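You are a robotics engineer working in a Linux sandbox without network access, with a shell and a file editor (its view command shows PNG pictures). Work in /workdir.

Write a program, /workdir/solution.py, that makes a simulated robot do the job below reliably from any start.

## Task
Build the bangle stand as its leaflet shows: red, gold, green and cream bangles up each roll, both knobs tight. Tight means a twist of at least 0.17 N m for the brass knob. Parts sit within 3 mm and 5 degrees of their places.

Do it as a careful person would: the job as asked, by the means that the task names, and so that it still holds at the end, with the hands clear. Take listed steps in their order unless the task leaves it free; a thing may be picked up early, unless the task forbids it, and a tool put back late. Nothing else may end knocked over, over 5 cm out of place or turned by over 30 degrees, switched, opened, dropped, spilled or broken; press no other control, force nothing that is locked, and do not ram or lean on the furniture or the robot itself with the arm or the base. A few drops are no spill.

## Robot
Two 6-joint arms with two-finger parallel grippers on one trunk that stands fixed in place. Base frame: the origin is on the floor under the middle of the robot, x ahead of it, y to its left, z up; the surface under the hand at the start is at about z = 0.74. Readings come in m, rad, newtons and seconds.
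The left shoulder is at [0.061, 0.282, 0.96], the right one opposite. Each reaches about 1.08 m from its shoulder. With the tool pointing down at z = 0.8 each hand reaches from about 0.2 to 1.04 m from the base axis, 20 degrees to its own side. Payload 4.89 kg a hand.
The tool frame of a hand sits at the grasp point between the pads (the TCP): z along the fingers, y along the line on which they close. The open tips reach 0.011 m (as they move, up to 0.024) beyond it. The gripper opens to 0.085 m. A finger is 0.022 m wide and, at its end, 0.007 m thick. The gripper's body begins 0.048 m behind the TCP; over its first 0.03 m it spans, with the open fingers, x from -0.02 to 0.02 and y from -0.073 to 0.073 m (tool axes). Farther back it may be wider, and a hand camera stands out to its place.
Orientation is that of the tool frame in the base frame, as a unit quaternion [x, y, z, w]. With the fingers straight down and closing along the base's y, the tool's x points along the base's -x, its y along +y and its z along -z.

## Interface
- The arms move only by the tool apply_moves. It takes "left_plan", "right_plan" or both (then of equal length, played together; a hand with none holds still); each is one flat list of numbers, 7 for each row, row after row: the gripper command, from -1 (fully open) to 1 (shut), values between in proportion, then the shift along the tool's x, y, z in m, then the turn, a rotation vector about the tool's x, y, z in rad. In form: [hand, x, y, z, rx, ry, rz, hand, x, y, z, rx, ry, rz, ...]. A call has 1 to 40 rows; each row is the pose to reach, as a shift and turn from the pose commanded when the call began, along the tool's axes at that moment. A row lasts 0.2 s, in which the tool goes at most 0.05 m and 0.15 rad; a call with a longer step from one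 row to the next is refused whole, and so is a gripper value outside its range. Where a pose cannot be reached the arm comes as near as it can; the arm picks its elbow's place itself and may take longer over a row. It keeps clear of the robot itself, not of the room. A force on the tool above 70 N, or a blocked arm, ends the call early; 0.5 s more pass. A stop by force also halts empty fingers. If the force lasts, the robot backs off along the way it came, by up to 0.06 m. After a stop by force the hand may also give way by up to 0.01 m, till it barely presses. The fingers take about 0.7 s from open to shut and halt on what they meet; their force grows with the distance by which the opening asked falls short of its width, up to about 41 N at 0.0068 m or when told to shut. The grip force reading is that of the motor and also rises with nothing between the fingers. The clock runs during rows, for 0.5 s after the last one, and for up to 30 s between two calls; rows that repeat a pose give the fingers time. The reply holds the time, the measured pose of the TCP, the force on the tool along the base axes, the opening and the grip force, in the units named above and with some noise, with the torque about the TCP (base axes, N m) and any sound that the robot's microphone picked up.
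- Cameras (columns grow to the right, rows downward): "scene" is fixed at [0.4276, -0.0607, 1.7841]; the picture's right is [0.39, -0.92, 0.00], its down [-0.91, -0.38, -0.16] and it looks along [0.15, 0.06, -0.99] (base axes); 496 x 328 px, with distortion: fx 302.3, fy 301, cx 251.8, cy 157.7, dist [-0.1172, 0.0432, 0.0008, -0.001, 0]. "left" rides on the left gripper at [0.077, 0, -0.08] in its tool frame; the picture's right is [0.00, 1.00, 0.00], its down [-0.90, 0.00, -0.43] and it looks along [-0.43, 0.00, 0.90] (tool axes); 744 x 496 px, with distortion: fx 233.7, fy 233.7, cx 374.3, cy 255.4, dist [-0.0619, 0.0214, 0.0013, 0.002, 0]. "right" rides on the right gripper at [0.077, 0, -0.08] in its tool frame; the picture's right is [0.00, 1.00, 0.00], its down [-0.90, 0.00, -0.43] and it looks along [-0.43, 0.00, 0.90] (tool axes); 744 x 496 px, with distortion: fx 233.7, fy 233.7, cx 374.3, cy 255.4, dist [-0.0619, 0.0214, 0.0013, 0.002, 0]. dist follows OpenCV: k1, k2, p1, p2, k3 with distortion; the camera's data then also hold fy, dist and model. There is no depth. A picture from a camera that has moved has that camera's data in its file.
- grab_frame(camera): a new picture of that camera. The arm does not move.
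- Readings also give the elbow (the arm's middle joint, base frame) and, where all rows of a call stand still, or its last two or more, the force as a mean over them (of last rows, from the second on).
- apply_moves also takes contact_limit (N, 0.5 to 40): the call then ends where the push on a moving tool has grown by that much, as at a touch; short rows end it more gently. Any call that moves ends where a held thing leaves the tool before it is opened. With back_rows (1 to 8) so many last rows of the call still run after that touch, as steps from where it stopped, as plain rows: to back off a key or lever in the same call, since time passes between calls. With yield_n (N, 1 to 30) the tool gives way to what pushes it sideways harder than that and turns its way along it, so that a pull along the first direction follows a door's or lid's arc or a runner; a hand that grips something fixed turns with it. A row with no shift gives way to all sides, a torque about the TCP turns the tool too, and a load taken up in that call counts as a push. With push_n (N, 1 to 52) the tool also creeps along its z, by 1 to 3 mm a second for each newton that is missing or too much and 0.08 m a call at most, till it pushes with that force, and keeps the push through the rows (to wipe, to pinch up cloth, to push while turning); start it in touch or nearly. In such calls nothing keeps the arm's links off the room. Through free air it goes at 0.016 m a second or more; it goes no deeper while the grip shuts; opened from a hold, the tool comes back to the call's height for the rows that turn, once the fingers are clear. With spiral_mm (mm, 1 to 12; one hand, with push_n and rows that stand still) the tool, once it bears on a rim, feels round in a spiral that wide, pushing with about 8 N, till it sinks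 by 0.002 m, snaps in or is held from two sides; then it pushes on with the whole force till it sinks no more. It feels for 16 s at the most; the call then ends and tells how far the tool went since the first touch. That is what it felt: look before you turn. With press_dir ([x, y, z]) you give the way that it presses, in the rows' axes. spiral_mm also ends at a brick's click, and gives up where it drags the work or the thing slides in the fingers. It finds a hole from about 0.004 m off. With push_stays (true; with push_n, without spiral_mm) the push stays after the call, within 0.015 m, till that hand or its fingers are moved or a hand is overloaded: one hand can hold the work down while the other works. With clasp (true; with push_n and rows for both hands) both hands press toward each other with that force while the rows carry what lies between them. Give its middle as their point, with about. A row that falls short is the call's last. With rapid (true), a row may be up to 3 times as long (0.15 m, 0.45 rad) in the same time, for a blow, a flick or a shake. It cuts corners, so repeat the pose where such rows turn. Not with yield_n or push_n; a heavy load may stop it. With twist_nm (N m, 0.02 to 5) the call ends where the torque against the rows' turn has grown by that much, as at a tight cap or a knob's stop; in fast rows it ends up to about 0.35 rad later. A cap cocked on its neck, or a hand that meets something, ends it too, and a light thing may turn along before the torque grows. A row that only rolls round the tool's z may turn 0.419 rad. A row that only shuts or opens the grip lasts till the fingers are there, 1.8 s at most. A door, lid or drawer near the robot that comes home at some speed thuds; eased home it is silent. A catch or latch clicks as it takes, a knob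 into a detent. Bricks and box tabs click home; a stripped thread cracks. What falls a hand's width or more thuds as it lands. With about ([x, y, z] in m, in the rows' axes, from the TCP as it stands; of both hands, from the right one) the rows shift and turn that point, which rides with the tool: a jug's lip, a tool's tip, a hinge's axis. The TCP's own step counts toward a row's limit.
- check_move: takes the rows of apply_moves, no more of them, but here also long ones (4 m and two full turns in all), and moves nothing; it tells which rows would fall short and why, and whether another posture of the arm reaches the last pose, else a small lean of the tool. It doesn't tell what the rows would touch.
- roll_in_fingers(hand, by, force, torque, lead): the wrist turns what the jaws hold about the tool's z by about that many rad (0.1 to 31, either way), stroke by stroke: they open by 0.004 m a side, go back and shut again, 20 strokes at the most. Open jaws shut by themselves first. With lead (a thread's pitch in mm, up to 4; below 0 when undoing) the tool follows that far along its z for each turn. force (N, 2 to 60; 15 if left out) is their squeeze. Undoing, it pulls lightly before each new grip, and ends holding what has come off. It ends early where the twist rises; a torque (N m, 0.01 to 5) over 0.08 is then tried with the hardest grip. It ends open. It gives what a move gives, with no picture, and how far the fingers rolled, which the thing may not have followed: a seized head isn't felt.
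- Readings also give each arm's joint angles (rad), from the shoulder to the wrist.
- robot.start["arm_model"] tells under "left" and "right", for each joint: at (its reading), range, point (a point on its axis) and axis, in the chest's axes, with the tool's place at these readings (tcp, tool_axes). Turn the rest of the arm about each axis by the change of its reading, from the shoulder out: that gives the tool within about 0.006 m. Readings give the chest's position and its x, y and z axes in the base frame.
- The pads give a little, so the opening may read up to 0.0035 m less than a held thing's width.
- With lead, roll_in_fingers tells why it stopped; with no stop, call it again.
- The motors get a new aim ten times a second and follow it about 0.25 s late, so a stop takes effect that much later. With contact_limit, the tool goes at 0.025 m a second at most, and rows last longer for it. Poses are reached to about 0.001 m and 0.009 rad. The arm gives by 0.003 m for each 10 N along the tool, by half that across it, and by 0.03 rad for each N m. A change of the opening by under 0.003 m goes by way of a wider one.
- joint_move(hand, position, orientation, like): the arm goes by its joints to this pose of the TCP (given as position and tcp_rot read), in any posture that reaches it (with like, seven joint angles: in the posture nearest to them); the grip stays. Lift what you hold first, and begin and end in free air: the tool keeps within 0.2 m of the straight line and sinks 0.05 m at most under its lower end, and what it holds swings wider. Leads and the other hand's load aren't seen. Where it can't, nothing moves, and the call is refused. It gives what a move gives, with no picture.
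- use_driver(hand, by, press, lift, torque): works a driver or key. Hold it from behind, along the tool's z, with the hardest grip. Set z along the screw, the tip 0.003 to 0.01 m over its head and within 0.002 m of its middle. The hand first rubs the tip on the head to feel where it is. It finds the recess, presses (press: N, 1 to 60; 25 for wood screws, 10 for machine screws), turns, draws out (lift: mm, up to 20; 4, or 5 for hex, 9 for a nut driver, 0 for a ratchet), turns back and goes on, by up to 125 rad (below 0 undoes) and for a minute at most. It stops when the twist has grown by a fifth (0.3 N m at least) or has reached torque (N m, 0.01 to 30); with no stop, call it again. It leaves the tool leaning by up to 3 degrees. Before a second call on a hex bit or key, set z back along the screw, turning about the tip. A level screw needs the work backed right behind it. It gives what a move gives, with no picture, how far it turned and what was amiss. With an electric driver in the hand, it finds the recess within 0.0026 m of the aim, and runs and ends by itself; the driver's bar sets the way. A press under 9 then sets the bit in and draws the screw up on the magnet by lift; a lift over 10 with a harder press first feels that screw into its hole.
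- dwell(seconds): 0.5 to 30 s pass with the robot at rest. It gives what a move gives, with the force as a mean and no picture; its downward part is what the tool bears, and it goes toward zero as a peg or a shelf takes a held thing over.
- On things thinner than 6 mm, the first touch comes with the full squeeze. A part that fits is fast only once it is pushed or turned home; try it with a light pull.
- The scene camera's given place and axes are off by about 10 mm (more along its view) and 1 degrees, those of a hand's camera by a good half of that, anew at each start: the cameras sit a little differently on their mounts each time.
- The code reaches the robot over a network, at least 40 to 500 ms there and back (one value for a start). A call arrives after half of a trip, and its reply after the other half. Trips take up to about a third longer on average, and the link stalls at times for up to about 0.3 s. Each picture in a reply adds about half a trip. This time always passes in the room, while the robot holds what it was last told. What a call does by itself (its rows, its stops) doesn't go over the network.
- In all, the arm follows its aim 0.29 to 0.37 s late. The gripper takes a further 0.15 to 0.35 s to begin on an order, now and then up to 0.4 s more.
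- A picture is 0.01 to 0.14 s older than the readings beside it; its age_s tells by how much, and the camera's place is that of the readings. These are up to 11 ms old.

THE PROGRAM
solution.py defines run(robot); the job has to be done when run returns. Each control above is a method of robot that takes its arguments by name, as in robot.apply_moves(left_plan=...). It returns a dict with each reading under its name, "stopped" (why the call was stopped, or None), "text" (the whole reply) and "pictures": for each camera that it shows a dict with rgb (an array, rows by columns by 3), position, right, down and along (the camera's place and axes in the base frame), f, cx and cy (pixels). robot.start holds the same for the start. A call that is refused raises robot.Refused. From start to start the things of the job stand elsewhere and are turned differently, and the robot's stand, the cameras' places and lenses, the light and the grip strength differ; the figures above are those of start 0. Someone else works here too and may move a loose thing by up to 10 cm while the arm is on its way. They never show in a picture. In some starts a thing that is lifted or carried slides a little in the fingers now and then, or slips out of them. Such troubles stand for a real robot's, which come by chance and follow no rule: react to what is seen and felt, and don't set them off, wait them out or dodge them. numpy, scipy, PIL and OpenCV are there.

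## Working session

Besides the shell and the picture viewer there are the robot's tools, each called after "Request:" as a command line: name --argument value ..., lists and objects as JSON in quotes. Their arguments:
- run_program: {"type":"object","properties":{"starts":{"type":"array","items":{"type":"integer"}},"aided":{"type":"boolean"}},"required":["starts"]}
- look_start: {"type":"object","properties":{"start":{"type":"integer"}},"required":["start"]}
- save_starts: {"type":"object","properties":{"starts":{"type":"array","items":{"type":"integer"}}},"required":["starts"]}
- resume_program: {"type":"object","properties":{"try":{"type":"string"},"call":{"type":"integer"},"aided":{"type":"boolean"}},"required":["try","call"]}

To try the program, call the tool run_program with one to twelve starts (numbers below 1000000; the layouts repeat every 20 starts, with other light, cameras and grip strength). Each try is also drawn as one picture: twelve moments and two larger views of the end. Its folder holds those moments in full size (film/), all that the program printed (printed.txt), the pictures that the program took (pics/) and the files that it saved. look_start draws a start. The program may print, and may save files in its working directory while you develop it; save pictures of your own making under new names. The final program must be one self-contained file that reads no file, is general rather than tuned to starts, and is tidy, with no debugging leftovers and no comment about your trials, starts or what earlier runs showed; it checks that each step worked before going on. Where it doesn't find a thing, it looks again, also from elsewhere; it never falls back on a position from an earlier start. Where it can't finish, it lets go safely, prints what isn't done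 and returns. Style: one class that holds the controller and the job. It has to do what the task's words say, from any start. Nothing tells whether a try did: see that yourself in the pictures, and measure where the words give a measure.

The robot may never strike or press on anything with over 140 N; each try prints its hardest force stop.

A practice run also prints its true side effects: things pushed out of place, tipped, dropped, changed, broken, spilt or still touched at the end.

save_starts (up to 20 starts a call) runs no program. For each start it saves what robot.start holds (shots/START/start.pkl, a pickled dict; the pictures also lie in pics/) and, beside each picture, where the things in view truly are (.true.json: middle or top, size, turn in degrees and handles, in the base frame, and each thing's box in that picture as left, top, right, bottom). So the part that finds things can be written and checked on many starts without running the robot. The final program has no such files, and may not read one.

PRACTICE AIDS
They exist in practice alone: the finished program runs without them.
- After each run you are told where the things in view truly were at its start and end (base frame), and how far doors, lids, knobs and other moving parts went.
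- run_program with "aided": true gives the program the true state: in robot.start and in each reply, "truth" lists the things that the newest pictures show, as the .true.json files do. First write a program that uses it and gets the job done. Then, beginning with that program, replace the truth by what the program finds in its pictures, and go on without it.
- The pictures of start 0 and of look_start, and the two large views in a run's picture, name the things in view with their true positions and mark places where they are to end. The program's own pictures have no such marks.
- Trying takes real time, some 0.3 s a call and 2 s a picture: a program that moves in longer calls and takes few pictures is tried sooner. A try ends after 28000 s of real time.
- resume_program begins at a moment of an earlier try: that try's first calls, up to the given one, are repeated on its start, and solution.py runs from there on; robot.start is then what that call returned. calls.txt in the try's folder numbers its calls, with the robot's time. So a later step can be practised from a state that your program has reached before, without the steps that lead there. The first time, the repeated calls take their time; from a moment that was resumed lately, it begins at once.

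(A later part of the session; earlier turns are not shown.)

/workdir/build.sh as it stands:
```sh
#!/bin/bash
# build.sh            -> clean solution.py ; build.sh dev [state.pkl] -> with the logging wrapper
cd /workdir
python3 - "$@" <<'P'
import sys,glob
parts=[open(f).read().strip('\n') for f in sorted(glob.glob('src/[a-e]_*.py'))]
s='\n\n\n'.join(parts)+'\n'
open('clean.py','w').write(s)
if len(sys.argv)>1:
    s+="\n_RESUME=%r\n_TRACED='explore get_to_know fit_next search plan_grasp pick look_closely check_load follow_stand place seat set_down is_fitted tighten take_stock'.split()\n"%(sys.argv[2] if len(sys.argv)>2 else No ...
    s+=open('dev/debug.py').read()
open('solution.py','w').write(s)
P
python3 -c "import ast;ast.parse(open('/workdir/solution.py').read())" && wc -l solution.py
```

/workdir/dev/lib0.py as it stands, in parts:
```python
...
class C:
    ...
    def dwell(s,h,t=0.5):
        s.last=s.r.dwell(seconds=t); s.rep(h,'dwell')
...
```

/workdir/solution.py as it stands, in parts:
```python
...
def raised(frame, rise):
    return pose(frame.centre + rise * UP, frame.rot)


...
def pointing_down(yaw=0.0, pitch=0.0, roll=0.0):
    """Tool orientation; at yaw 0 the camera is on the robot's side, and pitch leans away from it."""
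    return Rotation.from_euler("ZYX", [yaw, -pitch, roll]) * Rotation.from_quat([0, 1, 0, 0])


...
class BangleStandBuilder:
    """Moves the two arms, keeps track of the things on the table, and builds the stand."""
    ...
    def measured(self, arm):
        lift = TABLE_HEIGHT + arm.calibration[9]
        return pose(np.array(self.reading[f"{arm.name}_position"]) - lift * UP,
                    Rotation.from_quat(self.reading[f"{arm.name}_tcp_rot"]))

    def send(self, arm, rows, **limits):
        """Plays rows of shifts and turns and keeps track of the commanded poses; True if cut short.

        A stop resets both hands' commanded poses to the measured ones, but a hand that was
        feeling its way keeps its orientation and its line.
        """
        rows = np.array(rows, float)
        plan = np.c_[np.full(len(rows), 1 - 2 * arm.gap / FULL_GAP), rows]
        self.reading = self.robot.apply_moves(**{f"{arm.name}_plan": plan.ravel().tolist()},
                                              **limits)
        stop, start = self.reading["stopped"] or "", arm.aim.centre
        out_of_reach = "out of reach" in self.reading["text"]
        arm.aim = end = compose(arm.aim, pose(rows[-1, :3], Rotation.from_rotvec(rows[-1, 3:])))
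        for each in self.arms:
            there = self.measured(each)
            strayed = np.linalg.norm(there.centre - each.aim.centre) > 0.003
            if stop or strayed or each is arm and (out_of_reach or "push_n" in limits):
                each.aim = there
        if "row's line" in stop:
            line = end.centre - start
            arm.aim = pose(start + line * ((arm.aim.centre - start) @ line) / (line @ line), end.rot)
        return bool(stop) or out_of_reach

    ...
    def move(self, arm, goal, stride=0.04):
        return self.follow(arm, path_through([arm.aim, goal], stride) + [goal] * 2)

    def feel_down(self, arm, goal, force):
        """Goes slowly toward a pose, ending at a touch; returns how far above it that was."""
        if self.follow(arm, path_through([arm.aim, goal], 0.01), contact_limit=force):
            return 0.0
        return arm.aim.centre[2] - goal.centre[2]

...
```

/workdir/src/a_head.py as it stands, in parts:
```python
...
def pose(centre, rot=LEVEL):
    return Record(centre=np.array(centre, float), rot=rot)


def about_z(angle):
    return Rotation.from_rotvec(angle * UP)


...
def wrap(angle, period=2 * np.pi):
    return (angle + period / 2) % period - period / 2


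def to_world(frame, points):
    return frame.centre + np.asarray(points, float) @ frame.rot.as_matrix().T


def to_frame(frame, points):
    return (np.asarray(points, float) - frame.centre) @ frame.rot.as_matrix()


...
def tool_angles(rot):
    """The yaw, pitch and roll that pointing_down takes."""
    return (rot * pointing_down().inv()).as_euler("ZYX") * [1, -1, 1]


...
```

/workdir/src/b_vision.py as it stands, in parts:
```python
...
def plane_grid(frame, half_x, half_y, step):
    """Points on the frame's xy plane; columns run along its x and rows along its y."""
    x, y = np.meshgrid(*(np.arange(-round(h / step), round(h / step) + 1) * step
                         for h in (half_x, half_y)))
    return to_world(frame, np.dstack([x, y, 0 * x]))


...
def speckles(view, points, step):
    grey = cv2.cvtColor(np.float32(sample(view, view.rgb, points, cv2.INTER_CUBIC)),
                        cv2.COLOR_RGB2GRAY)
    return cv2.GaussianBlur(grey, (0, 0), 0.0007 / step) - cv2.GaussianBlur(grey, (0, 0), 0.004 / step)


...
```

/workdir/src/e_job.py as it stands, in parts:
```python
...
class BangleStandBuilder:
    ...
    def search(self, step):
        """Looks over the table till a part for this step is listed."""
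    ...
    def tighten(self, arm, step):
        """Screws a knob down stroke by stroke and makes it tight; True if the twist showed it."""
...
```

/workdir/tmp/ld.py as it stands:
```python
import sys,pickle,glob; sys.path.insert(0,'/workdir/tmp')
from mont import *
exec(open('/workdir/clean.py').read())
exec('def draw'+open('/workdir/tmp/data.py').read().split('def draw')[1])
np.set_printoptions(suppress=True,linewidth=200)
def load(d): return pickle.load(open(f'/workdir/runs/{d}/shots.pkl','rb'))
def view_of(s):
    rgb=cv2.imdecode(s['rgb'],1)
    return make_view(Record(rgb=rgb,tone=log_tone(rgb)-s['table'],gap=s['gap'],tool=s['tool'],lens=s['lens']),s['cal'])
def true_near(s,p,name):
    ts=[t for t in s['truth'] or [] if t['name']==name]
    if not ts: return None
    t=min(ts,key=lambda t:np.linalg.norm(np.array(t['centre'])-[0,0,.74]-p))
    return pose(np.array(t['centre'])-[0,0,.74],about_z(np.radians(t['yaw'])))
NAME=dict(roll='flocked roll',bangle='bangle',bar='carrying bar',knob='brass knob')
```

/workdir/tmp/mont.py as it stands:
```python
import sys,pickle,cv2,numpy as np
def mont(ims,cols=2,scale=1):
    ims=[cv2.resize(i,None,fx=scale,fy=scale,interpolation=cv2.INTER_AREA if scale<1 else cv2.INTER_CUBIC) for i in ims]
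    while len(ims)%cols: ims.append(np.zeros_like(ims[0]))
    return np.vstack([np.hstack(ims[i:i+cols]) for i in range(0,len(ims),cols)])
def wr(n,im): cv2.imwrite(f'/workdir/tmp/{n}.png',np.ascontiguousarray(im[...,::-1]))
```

```bash
cd /workdir && python3 tmp/summ.py 022 | grep -v "it sank and bears"; ls runs/022_start3 runs/022_start3/film | grep -v state_ | tr '\n' ' '; cat > tmp/tq.py <<'P'
import sys,re,glob
for d in sorted(glob.glob(f'/workdir/runs/{sys.argv[1]}*')):
    t=open(d+'/dbg.txt').read()
    for blk in re.findall(r'> tighten.*?< tighten = \w+',t,re.S):
        L=blk.split('\n'); st=[l for l in L if 'twist_nm' in l]
        z=[(re.search(r'T=\[.*?, .*?, (.*?)\]',l).group(1),float(l.split('gap=')[1].split()[1])) for l in L if ' n=2 ' in l and 'gap=' in l]
        print(d[-8:],'strokes',len(st),'stops',[i+1 for i,l in enumerate(st) if 'stopped' in l],'T',' '.join(a if g>20 else '|' for a,g in z[2*len(st):]),[l.strip()[6:] for l in L if '. fit' in l][-1:],L[-1].split()[-1])
P
python3 tmp/tq.py 022
```

```text
== 022_start3
   #44 !! off aim [-2.6  1.1 -0.3]
   #57 roll spiral 5
   #79 roll spiral 5
   #262 bar spiral first touch: [0.0013, 0.0013, 0.0]']
   #366 knob spiral first touch: [0.0002, 0.0024, -0.005]']
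== 022_start4
   #53 roll TRUE-hold [-2.3, -0.5, 0.0] tilt 0.0
   #152 gold TRUE-hold [-2.3, 0.3, 0.0] tilt 0.0
   #172 green TRUE-hold [2.3, -0.6, 0.2] tilt 0.0
   #172 green hold change [1.7, 0.0, -0.5, 0.0, -1.3, 0.0]
   #195 green TRUE-hold [-2.2, 0.0, -0.2] tilt 0.0
   #198 green TRUE-hold [-1.7, -0.8, 0.0] tilt 0.0
   #218 cream hold change [1.5, 0.0, -0.4, 0.0, -1.6, 0.0]
   #238 cream TRUE-hold [-1.8, -0.4, -0.1] tilt 0.0
   #260 bar TRUE-hold [-2.5, 0.3, 0.4] tilt 0.0
   #263 bar spiral first touch: [0.0017, -0.0023, -0.0244]']
   #371 knob TRUE-hold [-1.9, -0.2, 0.3] tilt 0.0
   #375 knob TRUE-hold [-2.0, -0.3, 0.7] tilt 0.0
   #378 knob spiral first touch: [0.002, 0.0021, -0.0049]']
== 022_start5
   #255 bar spiral first touch: [-0.0002, -0.0006, -0.0123]']
   #356 knob < follow_stand = False
   #361 knob < follow_stand = False
   #366 knob < follow_stand = False
   #371 knob < follow_stand = False
   #376 knob spiral first touch: [0.0002, 0.0015, -0.0002]']
== 022_start6
   #267 bar spiral first touch: [-0.0001, 0.0017, -0.0123]']
== 022_start7
   #81 !! off aim [ 2.8 -0.2 -0.1]
   #123 gold < look_closely = None
   #124 gold < pick = None
   #126 gold < pick = None
== 022_start9
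   #257 bar spiral first touch: [0.0002, -0.001, -0.0123]']
runs/022_start3: calls.txt dbg.txt film film.png pics printed.txt shots.pkl solution.py  runs/022_start3/film: 00_0s.png 01_30s.png 02_80s.png 03_108s.png 04_148s.png 05_196s.png 06_278s.png 07_347s.png 08_430s.png 09_534s.png 10_734s.png 11_840s.png 2_start3 strokes 10 stops [10] T | -0.02 0.02 0.14 0.15 0.17 0.22 0.23 0.23 0.28 0.32 | ['[P(650.3 75.3 123.2|78.8 0.0 0.0), 0.8939]'] True
2_start3 strokes 10 stops [10] T | -0.04 0.14 0.15 0.23 0.23 0.27 0.27 | ['[P(629.1 -26.3 123.2|78.3 0.0 0.0), 0.9487]'] True
2_start4 strokes 11 stops [11] T | 0.0 0.06 0.06 0.13 0.17 0.14 0.21 0.17 0.3 0.24 0.4 0.36 | ['[P(584.4 56.8 123.1|89.5 0.0 0.0), 0.8145]'] True
2_start4 strokes 11 stops [11] T | -0.09 0.07 0.06 0.03 0.1 0.14 0.2 0.23 0.28 0.32 | ['[P(581.9 -47.5 122.5|89.5 0.0 0.0), 0.9702]'] True
2_start5 strokes 10 stops [10] T | 0.03 0.1 0.18 0.12 0.07 0.14 0.18 0.21 0.31 0.28 | ['[P(697.0 2.8 123.0|88.6 0.0 0.0), 0.9568]'] True
2_start5 strokes 11 stops [11] T | 0.06 0.09 0.2 0.23 0.23 0.22 0.28 0.2 0.13 0.14 0.01 0.15 0.32 0.35 | ['[P(700.9 107.6 122.9|88.8 0.0 0.0), 0.9356]'] True
2_start6 strokes 10 stops [10] T | -0.06 0.12 0.24 0.21 0.26 0.25 0.34 0.39 | ['[P(734.7 13.3 123.0|87.6 0.0 0.0), 0.9425]'] True
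2_start6 strokes 11 stops [11] T | 0.0 0.04 0.0 0.08 0.07 0.08 0.11 0.13 0.12 0.16 0.13 0.15 0.11 0.15 0.17 0.22 0.24 0.33 0.36 | ['[P(739.2 116.8 122.9|87.5 0.0 0.0), 0.9324]'] True
2_start7 strokes 10 stops [10] T | -0.03 0.23 0.24 0.27 0.31 | ['[P(572.4 -62.8 123.2|78.0 0.0 0.0), 0.951]'] True
2_start7 strokes 10 stops [10] T | -0.01 0.11 0.17 0.17 0.07 0.15 0.25 0.19 0.2 0.04 0.23 0.27 0.35 | ['[P(550.3 -164.8 122.8|77.6 0.0 0.0), 0.9236]'] True
2_start9 strokes 10 stops [10] T | 0.01 0.02 -0.02 0.21 0.24 0.26 0.25 0.3 0.3 | ['[P(612.8 111.0 123.1|89.7 0.0 0.0), 0.8375]'] True
2_start9 strokes 10 stops [10] T | 0.01 0.1 0.07 0.02 0.05 0.08 0.15 0.17 0.2 0.18 0.22 0.3 0.3 | ['[P(610.1 7.5 123.6|88.5 0.0 0.0), 0.9455]'] True
```

View /workdir/runs/022_start3/film.png

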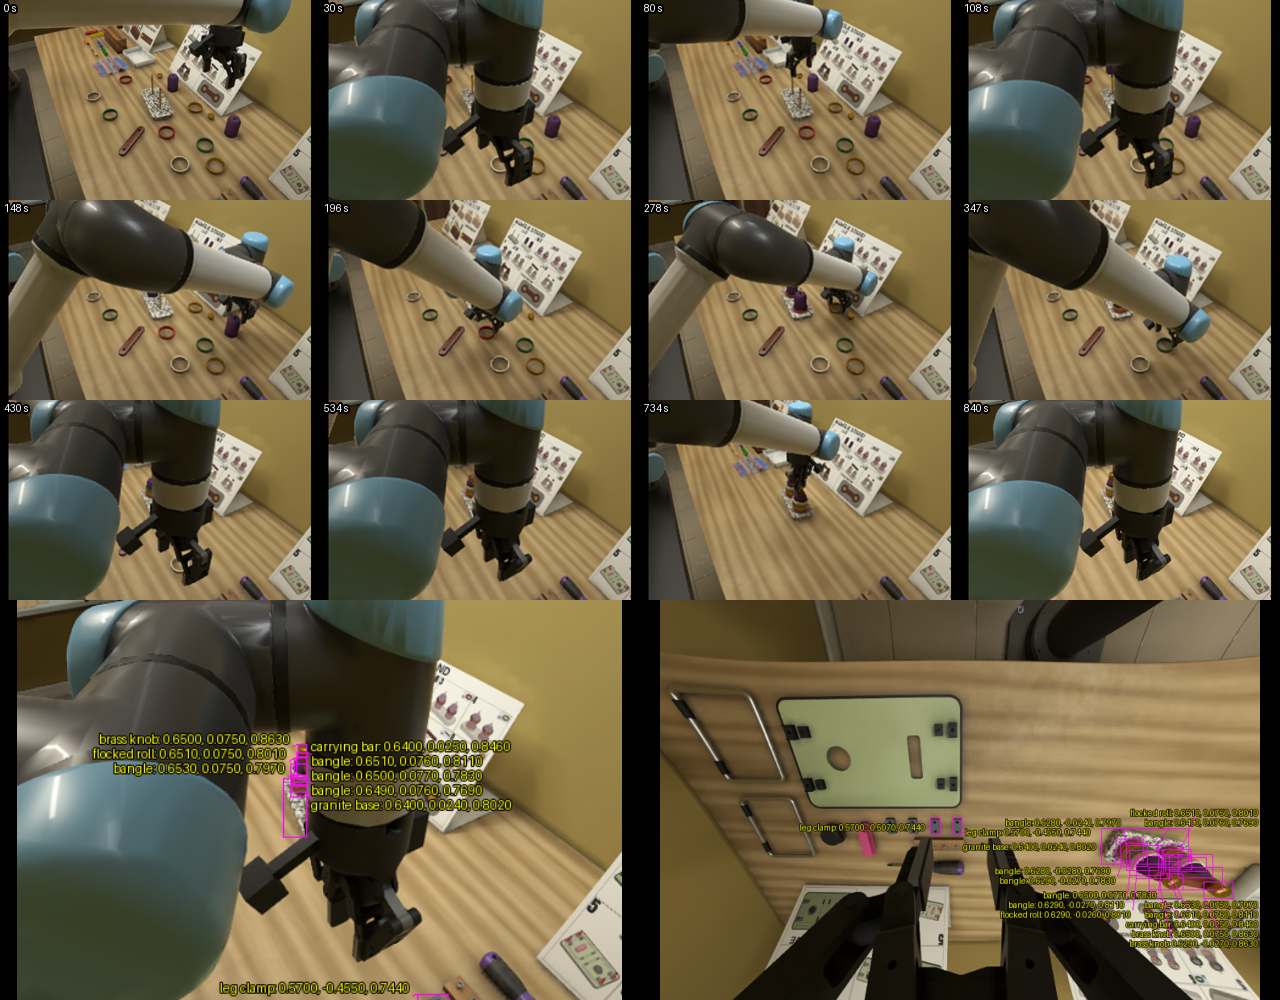

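```bash
cd /workdir && f(){ sed -n "/#$2 /,/#$3 /p" runs/$1/dbg.txt | grep -v "^ *[<>] \(check_load\|follow_stand\|look_closely\)" | sed -e 's/stopped in row.*//; s/ T=\[[^]]*\]//; s/^ *//' | cut -c1-150; echo; }; f 022_start4 48 58; f 022_start4 255 263;  f 022_start3 49 59
```

```text
#48 t=97.2 apply r n=5 {'contact_limit': 8} p=[683.2, -135.9, 65.7] F=[-0.5, 0.1, 0.8] gap=0.0643 0.2  
#49 t=98.9 apply r n=2  p=[683.2, -135.9, 65.8] F=[-0.3, -0.7, -0.2] gap=0.0498 19.2  
#50 picture 20
. fit [P(682.7 -135.6 39.0|0.0 0.0 0.0), 0.9235]
< pick = right
hold [ 0.5  0.2 22.8] [ 0.2 -0.1 -0. ]
> place right {kind=roll colour=None height=0.061 side=-1}
#51 t=101.6 apply r n=8  p=[683.5, -136.5, 218.2] F=[-0.8, 0.2, -1.1] gap=0.0498 18.7  
#52 t=103.8 apply r n=7  p=[583.2, -47.8, 204.5] F=[0.1, -0.1, -0.8] gap=0.0498 18.7  
#53 picture 21
TRUE hold flocked roll [-1.8 -0.3 22.8] tilt 0 yaw -98.0
. fit [P(583.7 -47.5 177.2|0.0 0.1 -0.0), 0.892]
hold [ 0.5  0.2 22.8] [ 0.2 -0.1 -0. ]
. granite 0.93 P(583.4 4.8 22.0|89.2 0.0 0.0)
stand P(583.4 4.8 22.0|89.2 0.0 0.0)
> seat right P(583.3 -47.5 200.8|-0.0 -0.1 0.2) P(583.3 -47.5 83.8|-0.0 -0.1 0.2) 0
#54 t=105.4 apply r n=2  p=[583.2, -47.8, 204.5] F=[0.4, 0.1, -1.0] gap=0.0498 19.2  
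#55 t=111.2 apply r n=12 {'contact_limit': 5} p=[583.0, -47.3, 87.5] F=[-0.1, -1.2, 1.3] gap=0.0498 18.7 
< seat = True
#56 t=112.7 apply r n=2  p=[583.0, -47.3, 87.5] F=[-0.4, 0.4, 0.9] gap=0.063 0.0  
#57 t=114.7 apply r n=6  p=[583.3, -47.0, 205.4] F=[-0.2, -0.1, 0.0] gap=0.063 0.0  
< place = True
> is_fitted right {kind=roll colour=None height=0.061 side=-1}
#58 picture 22

#255 t=503.4 apply r n=2  p=[497.7, 17.5, 31.1] F=[0.0, 0.6, 0.1] gap=0.0281 20.3  
#256 picture 73
. fit [P(497.1 10.2 6.0|92.0 0.0 0.0), 0.8695]
< pick = right
hold [ 3.1  0.1 22.4] [ 0.1 20.5 -0. ]
> place right {kind=bar colour=None height=0.106 side=0}
#257 t=506.3 apply r n=9  p=[499.1, 16.6, 219.1] F=[0.5, -1.7, -0.8] gap=0.0281 19.9  
#258 t=511.1 apply r n=20  p=[571.9, 2.4, 219.1] F=[-0.2, 0.2, -0.9] gap=0.0281 19.8  
#259 t=513.3 apply r n=7  p=[582.4, -0.4, 171.2] F=[0.5, 0.0, -0.9] gap=0.0281 19.8  
#260 picture 74
TRUE hold carrying bar [ 0.6  0.4 22.8] tilt 0 yaw 89.0
. fit [P(581.2 7.6 145.6|89.4 0.5 0.1), 0.9335]
hold [ 3.1  0.1 22.4] [ 0.1 20.5 -0. ]
. granite 0.29 P(583.4 5.0 22.0|89.2 0.0 0.0)
stand P(583.4 5.0 22.0|89.2 0.0 0.0)
> seat right P(583.5 0.1 167.1|89.1 20.5 0.1) P(583.5 0.1 128.1|89.1 20.5 0.1) 0
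#261 t=515.0 apply r n=3  p=[582.4, -0.3, 171.3] F=[-0.5, -0.6, 0.5] gap=0.0281 19.8  
#262 t=516.7 apply r n=5 {'contact_limit': 5} p=[582.8, 0.2, 155.6] F=[-0.1, 0.9, 0.0] gap=0.0281 20.0 
#263 t=523.3 apply r n=4 {'push_n': 6, 'spiral_mm': 3} p=[584.6, -2.3, 131.1] F=[1.2, -0.5, 0.3] gap=0.0281 20.3 

#49 t=100.2 apply l n=5 {'contact_limit': 8} p=[760.9, 87.5, 60.4] F=[-0.5, 0.6, 0.6] gap=0.0643 0.0  
#50 t=101.7 apply l n=2  p=[761.0, 87.5, 60.5] F=[-0.3, 0.0, 0.3] gap=0.0488 17.9  
#51 picture 20
. fit [P(762.6 86.5 39.0|0.0 0.0 0.0), 0.9929]
< pick = left
hold [-1.7 -0.2 21.9] [-0.1 -0.1 -0.1]
> place left {kind=roll colour=None height=0.061 side=1}
#52 t=104.3 apply l n=8  p=[761.0, 86.4, 214.6] F=[-0.5, -0.5, 0.5] gap=0.0488 18.0  
#53 t=106.5 apply l n=7  p=[645.7, 77.8, 197.4] F=[-0.9, 0.0, -0.9] gap=0.0488 17.4  
#54 picture 21
TRUE hold flocked roll [-1.3  0.2 21.5] tilt 0 yaw -130.0
. fit [P(646.6 77.7 176.3|0.2 0.1 0.2), 0.9535]
hold [-1.7 -0.2 21.9] [-0.1 -0.1 -0.1]
. granite 0.89 P(639.0 24.5 22.0|79.2 0.0 0.0)
stand P(639.0 24.5 22.0|79.2 0.0 0.0)
> seat left P(647.1 75.8 199.9|-0.1 -0.1 -0.1) P(647.1 75.8 82.9|-0.1 -0.1 -0.1) 0
#55 t=108.1 apply l n=3  p=[647.7, 75.5, 200.2] F=[-0.2, 0.4, 0.5] gap=0.0488 17.2  
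#56 t=109.9 apply l n=12 {'contact_limit': 5} p=[648.2, 74.6, 182.8] F=[0.7, 0.5, -1.0] gap=0.0488 17.7 
#57 t=122.6 apply l n=4 {'push_n': 6, 'spiral_mm': 3} p=[647.8, 74.7, 114.7] F=[-2.4, 4.6, 1.9] gap=0.0488 17.5  
#58 t=124.7 apply l n=4 {'contact_limit': 5} p=[647.7, 74.5, 82.6] F=[-1.5, 3.2, 3.5] gap=0.0488 17.9  
< seat = True
#59 t=126.9 apply l n=2  p=[647.7, 74.6, 82.6] F=[1.3, -0.2, -0.2] gap=0.0625 0.1  
```

```bash
cd /workdir && cat > tmp/t13.py <<'P'
from ld import *
import re
for d in sys.argv[1:]:
    S=load(d); print(d)
    prev={}
    for i,s in enumerate(S):
        if not s['tag'].startswith(('is_fitted','tighten')) or not s['truth']: continue
        T=s['truth']; base=[t for t in T if t['name']=='granite base'][0]
        rolls=[np.array(t['centre']) for t in T if t['name']=='flocked roll' and t['centre'][2]>0.79]
        b=pose(base['centre'],about_z(np.radians(base['yaw'])))
        out=[]
        for t in T:
            if t['name'] in('bangle','flocked roll') and t['centre'][2]>(0.76 if t['name']=='bangle' else 0.79):
                l=to_frame(b,t['centre']); side=np.sign(l[0]); e=(np.array(t['centre'])-to_world(b,[side*0.052,0,0]))[:2]*1e3
                out.append((side,t['name'][0]+'%d'%round((t['centre'][2]-.74)*1e3),e))
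        print(i,s['call'],s['hand'][0],' '.join('%s%s(%.0f,%.0f)'%('+' if a>0 else '-',n,*e) for a,n,e in sorted(out,key=lambda o:(o[0],o[1]))))
P
cd tmp; python3 t13.py 022_start3; cd ..;  f(){ sed -n "/#$2 /,/#$3 /p" runs/$1/dbg.txt | grep -v "^ *[<>] \(check_load\|follow_stand\|look_closely\)" | sed -e 's/stopped in row.*/STOP/; s/ T=\[[^]]*\]//; s/^ *//' | cut -c1-150; echo; }; grep -n "> seat" -A4 runs/022_start3/dbg.txt | sed -n '37,48p' | sed -e 's/stopped in row.*/STOP/; s/ T=\[[^]]*\]//; s/  */ /g' | cut -c1-150
```

```text
022_start3
22 61 l -f61(0,-0)
27 83 r -f61(0,-1) +f61(-0,-1)
32 102 r -f61(0,-1) +b29(-0,-1) +f61(-0,-1)
37 122 l -b29(-1,1) -f61(0,-0) +b29(-0,-1) +f61(-0,-1)
42 142 r -b29(-1,1) -f61(0,-0) +b29(-0,-1) +b43(-0,0) +f61(-0,0)
48 163 r -b29(-1,1) -b43(-1,2) -f61(0,-0) +b29(-0,-1) +b43(-0,0) +f61(-0,0)
54 184 r -b29(-1,1) -b43(-1,2) -f61(0,-0) +b29(-0,-1) +b43(-0,0) +b57(-1,2) +f61(-0,0)
60 206 l -b29(-1,1) -b43(-1,1) -b57(3,-0) -f61(1,-0) +b29(-0,-1) +b43(-0,0) +b57(-1,2) +f61(-0,0)
65 225 l -b29(-1,1) -b43(-1,1) -b57(3,-0) -b71(1,1) -f61(1,-0) +b29(-0,-1) +b43(-0,0) +b57(-1,2) +f61(-0,0)
70 245 r -b29(-1,1) -b43(-1,1) -b57(3,-0) -b71(1,1) -f61(1,-0) +b29(-0,-1) +b43(-0,0) +b57(-1,2) +b71(1,-1) +f61(-0,0)
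75 266 r -b29(-1,1) -b43(-1,1) -b57(3,-0) -b71(1,1) -f61(1,-0) +b29(-0,-1) +b43(-0,0) +b57(-1,2) +b71(1,-1) +f61(-0,0)
80 286 l -b29(-1,1) -b43(-1,2) -b57(2,-0) -b71(0,1) -f61(0,-0) +b29(-0,-1) +b43(-0,0) +b57(-1,2) +b71(1,-1) +f61(-0,0)
81 346 l -b29(-1,1) -b43(0,2) -b57(3,-0) -b71(1,1) -f61(1,-0) +b29(-1,-1) +b43(-0,0) +b57(-2,2) +b71(-0,-1) +f61(-1,1)
87 370 r -b29(-1,1) -b43(0,2) -b57(3,-0) -b71(1,1) -f61(1,-0) +b29(-1,-1) +b43(-0,0) +b57(-2,2) +b71(-0,-1) +f61(-1,1)
88 426 r -b29(-2,1) -b43(-1,2) -b57(2,0) -b71(0,1) -f61(0,0) +b29(-1,-1) +b43(-0,-0) +b57(-1,3) +b71(-0,-0) +f61(-0,1)
473: > seat right P(629.8 -26.8 163.0|41.2 -0.1 0.4) P(629.8 -26.8 74.0|41.2 -0.1 0.4) 0.003995
474- #180 t=360.7 apply r n=2 p=[627.7, -26.0, 162.5] F=[-0.3, 0.0, 0.1] gap=0.0628 21.4 
475- #181 t=364.8 apply r n=9 {'contact_limit': 5} p=[628.2, -25.2, 76.6] F=[-1.2, 0.4, 0.1] gap=0.0628 21.5 
476- < seat = True
477- #182 t=366.3 apply r n=2 p=[628.1, -25.2, 76.5] F=[0.0, -0.3, -0.4] gap=0.0749 0.0 
--
541: > seat left P(649.0 75.2 162.8|26.9 0.3 0.3) P(649.0 75.2 73.8|26.9 0.3 0.3) 0.004183
542- #202 t=402.0 apply l n=2 p=[650.5, 75.1, 163.2] F=[0.4, -0.4, -0.2] gap=0.0628 20.9 
543- #203 t=406.2 apply l n=9 {'contact_limit': 5} p=[651.9, 75.2, 79.0] F=[0.8, 0.1, -1.3] gap=0.0628 20.9 
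544- < seat = True
545- #204 t=407.7 apply l n=2 p=[651.9, 75.2, 79.1] F=[0.3, 0.7, 0.8] gap=0.0756 0.1 
--
```

```bash
cd /workdir/tmp && cat > t14.py <<'P'
from ld import *
for d in sys.argv[1:]:
    S=load(d); print(d)
    for h in ('left','right'):
        out=[]
        for i,s in enumerate(S):
            if s['hand']==h and s['tag'].startswith('pick'):
                a=tool_angles(s['tool'].rot); a[0]=wrap(a[0],0.2375); a[1]=wrap(a[1],0.12); out.append('#%d(%.0f %.0f %.0f)'%(s['call'],*a*1e3))
        print(h,*out)
P
python3 t14.py 022_start3 022_start4 022_start7; cd ..; grep -E "off aim" -B1 runs/022_start3/dbg.txt | grep -v "^--" | paste - - | tr -s ' ' | tr '\n' ';'
```

```text
022_start3
left #44(-2 -1 -1) #107(-5 -0 -2) #189(-4 -1 5) #210(1 -4 4) #271(2 -1 -0)
right #66(1 2 2) #87(-3 -3 -3) #127(4 3 3) #146(0 1 2) #167(-1 1 -3) #230(1 0 -0) #249(96 3 2) #351(2 -1 -4)
022_start4
left #63(-3 2 -1) #103(-4 -2 -1) #122(2 3 -1) #162(-0 -0 1) #208(2 -0 2) #272(-1 -5 -1)
right #43(-0 -2 3) #83(-1 0 1) #142(-1 0 1) #185(-1 0 1) #228(1 2 -1) #247(-112 -2 2) #249(-112 -2 2) #361(1 0 1)
022_start7
left #120(-1 0 -1) #126(-0 0 -1) #149(-1 -1 -2) #218(1 4 -0) #258(-32 -1 -4) #277(4 -4 -2)
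right #43(1 -2 -3) #62(1 -2 -3) #81(0 -2 -3) #100(-3 4 1) #130(-4 4 1) #169(-4 3 1) #198(4 -1 4) #238(-2 2 -0) #351(-1 2 -1)
 #3 picture 0	 !! off aim [ 0.2 -2.1 -0.4]; #5 picture 1	 !! off aim [ 2. -1.2 1.1]; #33 picture 14	 !! off aim [-0.2 -2.4 0.7]; #35 picture 15	 !! off aim [ 0.3 -2.1 -0.8]; #44 picture 18	 !! off aim [-2.6 1.1 -0.3]; #61 picture 22	 !! off aim [1. 2. 0.3]; #66 picture 23	 !! off aim [ 0.2 2.3 -1.2]; #114 picture 35	 !! off aim [ 0.3 -0.3 2.4]; #142 picture 42	 !! off aim [-1.2 0.2 2.5]; #210 picture 61	 !! off aim [-0.3 2.3 -0.8]; #240 picture 69	 !! off aim [ 0.5 2.5 -0.2]; #358 picture 84	 !! off aim [1.1 0.2 2.5];
```

```bash
cd /workdir && ./build.sh && cat >> solution.py <<'P'

def run(robot):
    b = BangleStandBuilder(robot)
    L,R=b.arms
    f=lambda v:'('+' '.join('%4.1f'%x for x in v*1e3)+')'
    def err(goal,arm=R): return b.measured(arm).centre-goal.centre
    rng=np.random.default_rng(0)
    for i in range(12):
        g=pose([rng.uniform(.5,.7),rng.uniform(-.3,.0),0.33],pointing_down(rng.uniform(-1,1)*(i%2)))
        R.aim=R.aim
        b.move(R,g); out=[f(err(g))]
        b.reading=robot.dwell(seconds=1.5); out.append(f(err(g))); out.append('fix')
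        for k in range(3):
            b.move(R,pose(R.aim.centre-err(g),g.rot)); out.append(f(err(g)))
        out.append('|')
        for d in (0.015,0.07):
            g=raised(g,-d); b.feel_down(R,raised(R.aim,-d),8); out.append(f(err(g)))
        out.append('fix')
        for k in range(2):
            b.move(R,pose(R.aim.centre-err(g),g.rot)); out.append(f(err(g)))
        print(*out)
P
sed -i 's/ - each.aim.centre) > 0.003/ - each.aim.centre) > 0.03/' solution.py
```

```text
1261 solution.py
```

Request:
resume_program --try "022_start3" --call 1

```text
start 3: the program ran to its end; ended at 193 s after 108 calls; force stops 0; side effects: none; picture: runs/023_start3/film.png
truly, at the start (base frame, m): granite base middle [0.639, 0.024, 0.802], turned -101.0 degrees; bangle middle [0.598, 0.262, 0.747], turned -16.0 degrees; bangle middle [0.59, -0.144, 0.747], turned 86.0 degrees; bangle middle [0.653, -0.354, 0.747], turned 168.0 degrees; bangle middle [0.771, -0.081, 0.747], turned 94.0 degrees; bangle middle [0.44, 0.056, 0.747], turned -141.0 degrees; bangle middle [0.678, -0.265, 0.747], turned 168.0 degrees; bangle middle [0.554, -0.289, 0.747], turned -180.0 degrees; bangle middle [0.416, 0.206, 0.747], turned -76.0 degrees; flocked roll middle [0.762, 0.087, 0.779], turned -158.0 degrees; flocked roll middle [0.805, -0.266, 0.779], turned 164.0 degrees; carrying bar middle [0.462, -0.113, 0.746], turned 33.0 degrees; brass knob middle [0.759, 0.202, 0.751], turned -70.0 degrees; brass knob middle [0.791, -0.161, 0.751], turned 68.0 degrees; clamp screw middle [0.62, -0.455, 0.754], turned 90.0 degrees; clamp screw middle [0.62, -0.485, 0.754], turned 90.0 degrees
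truly, at the end (base frame, m): granite base middle [0.639, 0.024, 0.802], turned -101.0 degrees; bangle middle [0.598, 0.262, 0.747], turned -16.0 degrees; bangle middle [0.59, -0.144, 0.747], turned 86.0 degrees; bangle middle [0.653, -0.354, 0.747], turned 168.0 degrees; bangle middle [0.771, -0.081, 0.747], turned 94.0 degrees; bangle middle [0.44, 0.056, 0.747], turned -141.0 degrees; bangle middle [0.678, -0.265, 0.747], turned 168.0 degrees; bangle middle [0.554, -0.289, 0.747], turned -180.0 degrees; bangle middle [0.416, 0.206, 0.747], turned -76.0 degrees; flocked roll middle [0.762, 0.087, 0.779], turned -158.0 degrees; flocked roll middle [0.805, -0.266, 0.779], turned 164.0 degrees; carrying bar middle [0.462, -0.113, 0.746], turned 33.0 degrees; brass knob middle [0.759, 0.202, 0.751], turned -70.0 degrees; brass knob middle [0.791, -0.161, 0.751], turned 68.0 degrees; bangle leaflet middle [0.93, 0.031, 0.873], turned -90.0 degrees; clamp screw middle [0.62, -0.455, 0.754], turned 90.0 degrees
(-0.1 -2.5 -4.5) (-0.2 -2.5 -4.5) fix (-0.2 -0.3  2.0) (-0.2 -0.3  2.0) (-0.2 -0.1 -0.2) | (-0.4  0.2 -1.4) (-1.1  1.0  0.0) fix (-0.3  0.4 -0.1) ( 1.1  0.8  0.0)
(-2.5 -1.3  1.0) (-2.3 -1.5  0.9) fix ( 0.3  0.3 -0.7) ( 0.3  0.2 -0.7) ( 0.5 -1.3  0.5) | ( 0.4 -1.4  0.4) ( 1.7 -2.5  0.2) fix (-0.5 -0.1  0.0) ( 0.3  0.8  0.0)
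(-1.0 -3.4  0.0) (-1.1 -3.4  0.0) fix ( 0.1  0.5  0.0) (-0.9 -0.5  0.2) ( 1.0 -0.2 -0.8) | ( 1.4  0.9 -0.3) ( 1.7 -0.1 -0.6) fix (-0.7 -0.2 -0.5) (-0.7 -0.2 -0.5)
(-0.8 -2.9 -1.5) (-0.8 -2.9 -1.4) fix ( 1.0  0.1  1.1) (-0.5 -0.4 -0.2) (-0.0  0.0  0.3) | (-0.0  0.0  0.9) ( 0.3 -1.1  0.1) fix (-1.1  0.9  0.3) ( 0.5 -0.1  0.1)
(-1.3 -5.1  1.2) (-1.3 -5.0  1.3) fix ( 0.7  0.6 -1.6) ( 0.0  0.9  0.4) ( 0.8  0.4  0.4) | (-0.2 -0.9  0.5) (-1.5  0.5 -0.8) fix ( 1.8 -0.4 -0.4) (-0.6 -0.2  0.9)
(-1.7 -3.4 -1.4) (-1.5 -3.6 -1.4) fix ( 0.6 -0.1 -0.4) (-0.3  0.5  0.6) (-0.3  0.6 -0.4) | ( 0.6 -0.2 -0.3) (-0.1  0.5  0.9) fix (-0.8 -0.3 -0.3) ( 0.6 -0.1 -0.1)
(-1.4 -3.0 -2.3) (-1.4 -2.9 -2.3) fix ( 0.7  0.3 -0.2) (-0.0  0.9 -0.4) (-0.1 -1.2  0.7) | (-0.1 -1.2  2.8) (-1.1  0.7  2.7) fix ( 0.9 -0.2  0.7) (-0.5 -0.5 -0.2)
(-1.4 -4.2 -0.3) (-1.3 -4.3 -0.4) fix ( 0.6  0.6 -1.0) (-0.7  0.2  0.2) (-0.7  0.2  0.1) | (-1.7  0.6 -0.0) (-0.7 -0.3  1.0) fix ( 0.1  0.8 -0.2) (-0.4 -0.1 -0.3)
(-3.2 -0.2  0.2) (-3.3 -0.0  0.3) fix ( 0.7  0.4  0.6) ( 0.9 -1.1 -0.5) ( 0.1 -0.4 -0.5) | ( 0.3 -2.0 -1.2) (-0.6 -2.1 -0.1) fix ( 0.6 -0.3  0.2) ( 0.2  0.7 -0.9)
(-1.7 -1.1  0.9) (-1.8 -1.3  1.0) fix ( 0.6 -1.0  0.1) ( 0.7  1.1  0.3) (-0.3 -0.7  0.2) | (-0.3 -2.3  0.4) (-0.9 -1.0 -3.0) fix (-0.3 -0.2  0.1) ( 0.2  0.5  0.1)
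(-2.8 -2.1  0.1) (-2.7 -2.0  0.0) fix (-0.1  0.0 -0.9) ( 0.2 -0.9  1.1) ( 0.9 -0.3 -0.7) | ( 1.6  0.3 -0.5) ( 1.4 -1.3 -2.1) fix ( 1.0  0.0 -0.1) (-1.2  0.0  0.9)
( 2.3 -5.2  0.0) ( 2.4 -5.3  0.0) fix (-1.4  0.6 -0.2) ( 0.0  0.8 -0.2) ( 0.0  0.8 -0.2) | (-1.3  1.7 -0.1) (-3.9  0.8 -1.7) fix ( 0.1 -0.0  0.5) ( 0.1 -0.0  0.6)
```

```bash
cd /workdir && ./build.sh >/dev/null && for s in 3 4 5 6 7 9; do grep -o "granite 0\.[0-9]*" runs/022_start$s/dbg.txt | cut -c11- | tr '\n' ' '; echo; done; cd tmp; cat > t15.py <<'P'
from ld import *
S=load('022_start5'); st=pickle.load(open('/workdir/runs/022_start5/state_end.pkl','rb'))
ims=[]
for i,s in enumerate(S):
    if s['call'] in range(350,380) and s['tag'].startswith('place'):
        v=view_of(s); ims.append(v.rgb[100:400,220:520]); g=speckles(v,plane_grid(s['stand'],0.108,0.054,0.001),0.001)
        ims.append(cv2.resize(np.uint8(np.clip(128+2*g,0,255))[...,None].repeat(3,2).transpose(1,0,2),(300,300)))
        print(i,s['call'],s['hand'])
wr('a',mont(ims[:4]+ims[-2:],6))
P
python3 t15.py
```

```text
89 81 78 70 68 66 64 61 62 61 60 59 58 48 48 51 58 57 58 55 55 52 48 23 27 28 28 42 29 22 23 42 
93 85 80 69 70 68 66 62 62 61 61 62 58 56 59 51 60 61 56 58 54 48 29 36 29 34 33 48 25 28 28 46 
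90 82 77 69 66 64 65 62 61 60 56 58 33 42 50 56 55 53 51 46 25 27 22 23 42 19 37 19 36 19 36 18 37 19 21 45 
93 83 78 69 65 64 66 63 59 59 61 59 57 47 57 47 58 57 49 56 58 56 52 47 26 32 25 29 44 32 32 45 
90 81 77 70 68 65 65 64 62 62 58 57 51 50 51 50 51 50 59 49 55 57 58 50 51 25 28 28 29 45 26 20 23 20 24 20 24 32 45 
91 83 80 70 70 67 65 62 63 64 60 61 59 58 59 53 56 56 57 50 46 27 35 33 34 49 25 23 44 
83 353 left
85 358 left
87 363 left
89 368 left
91 373 left
```

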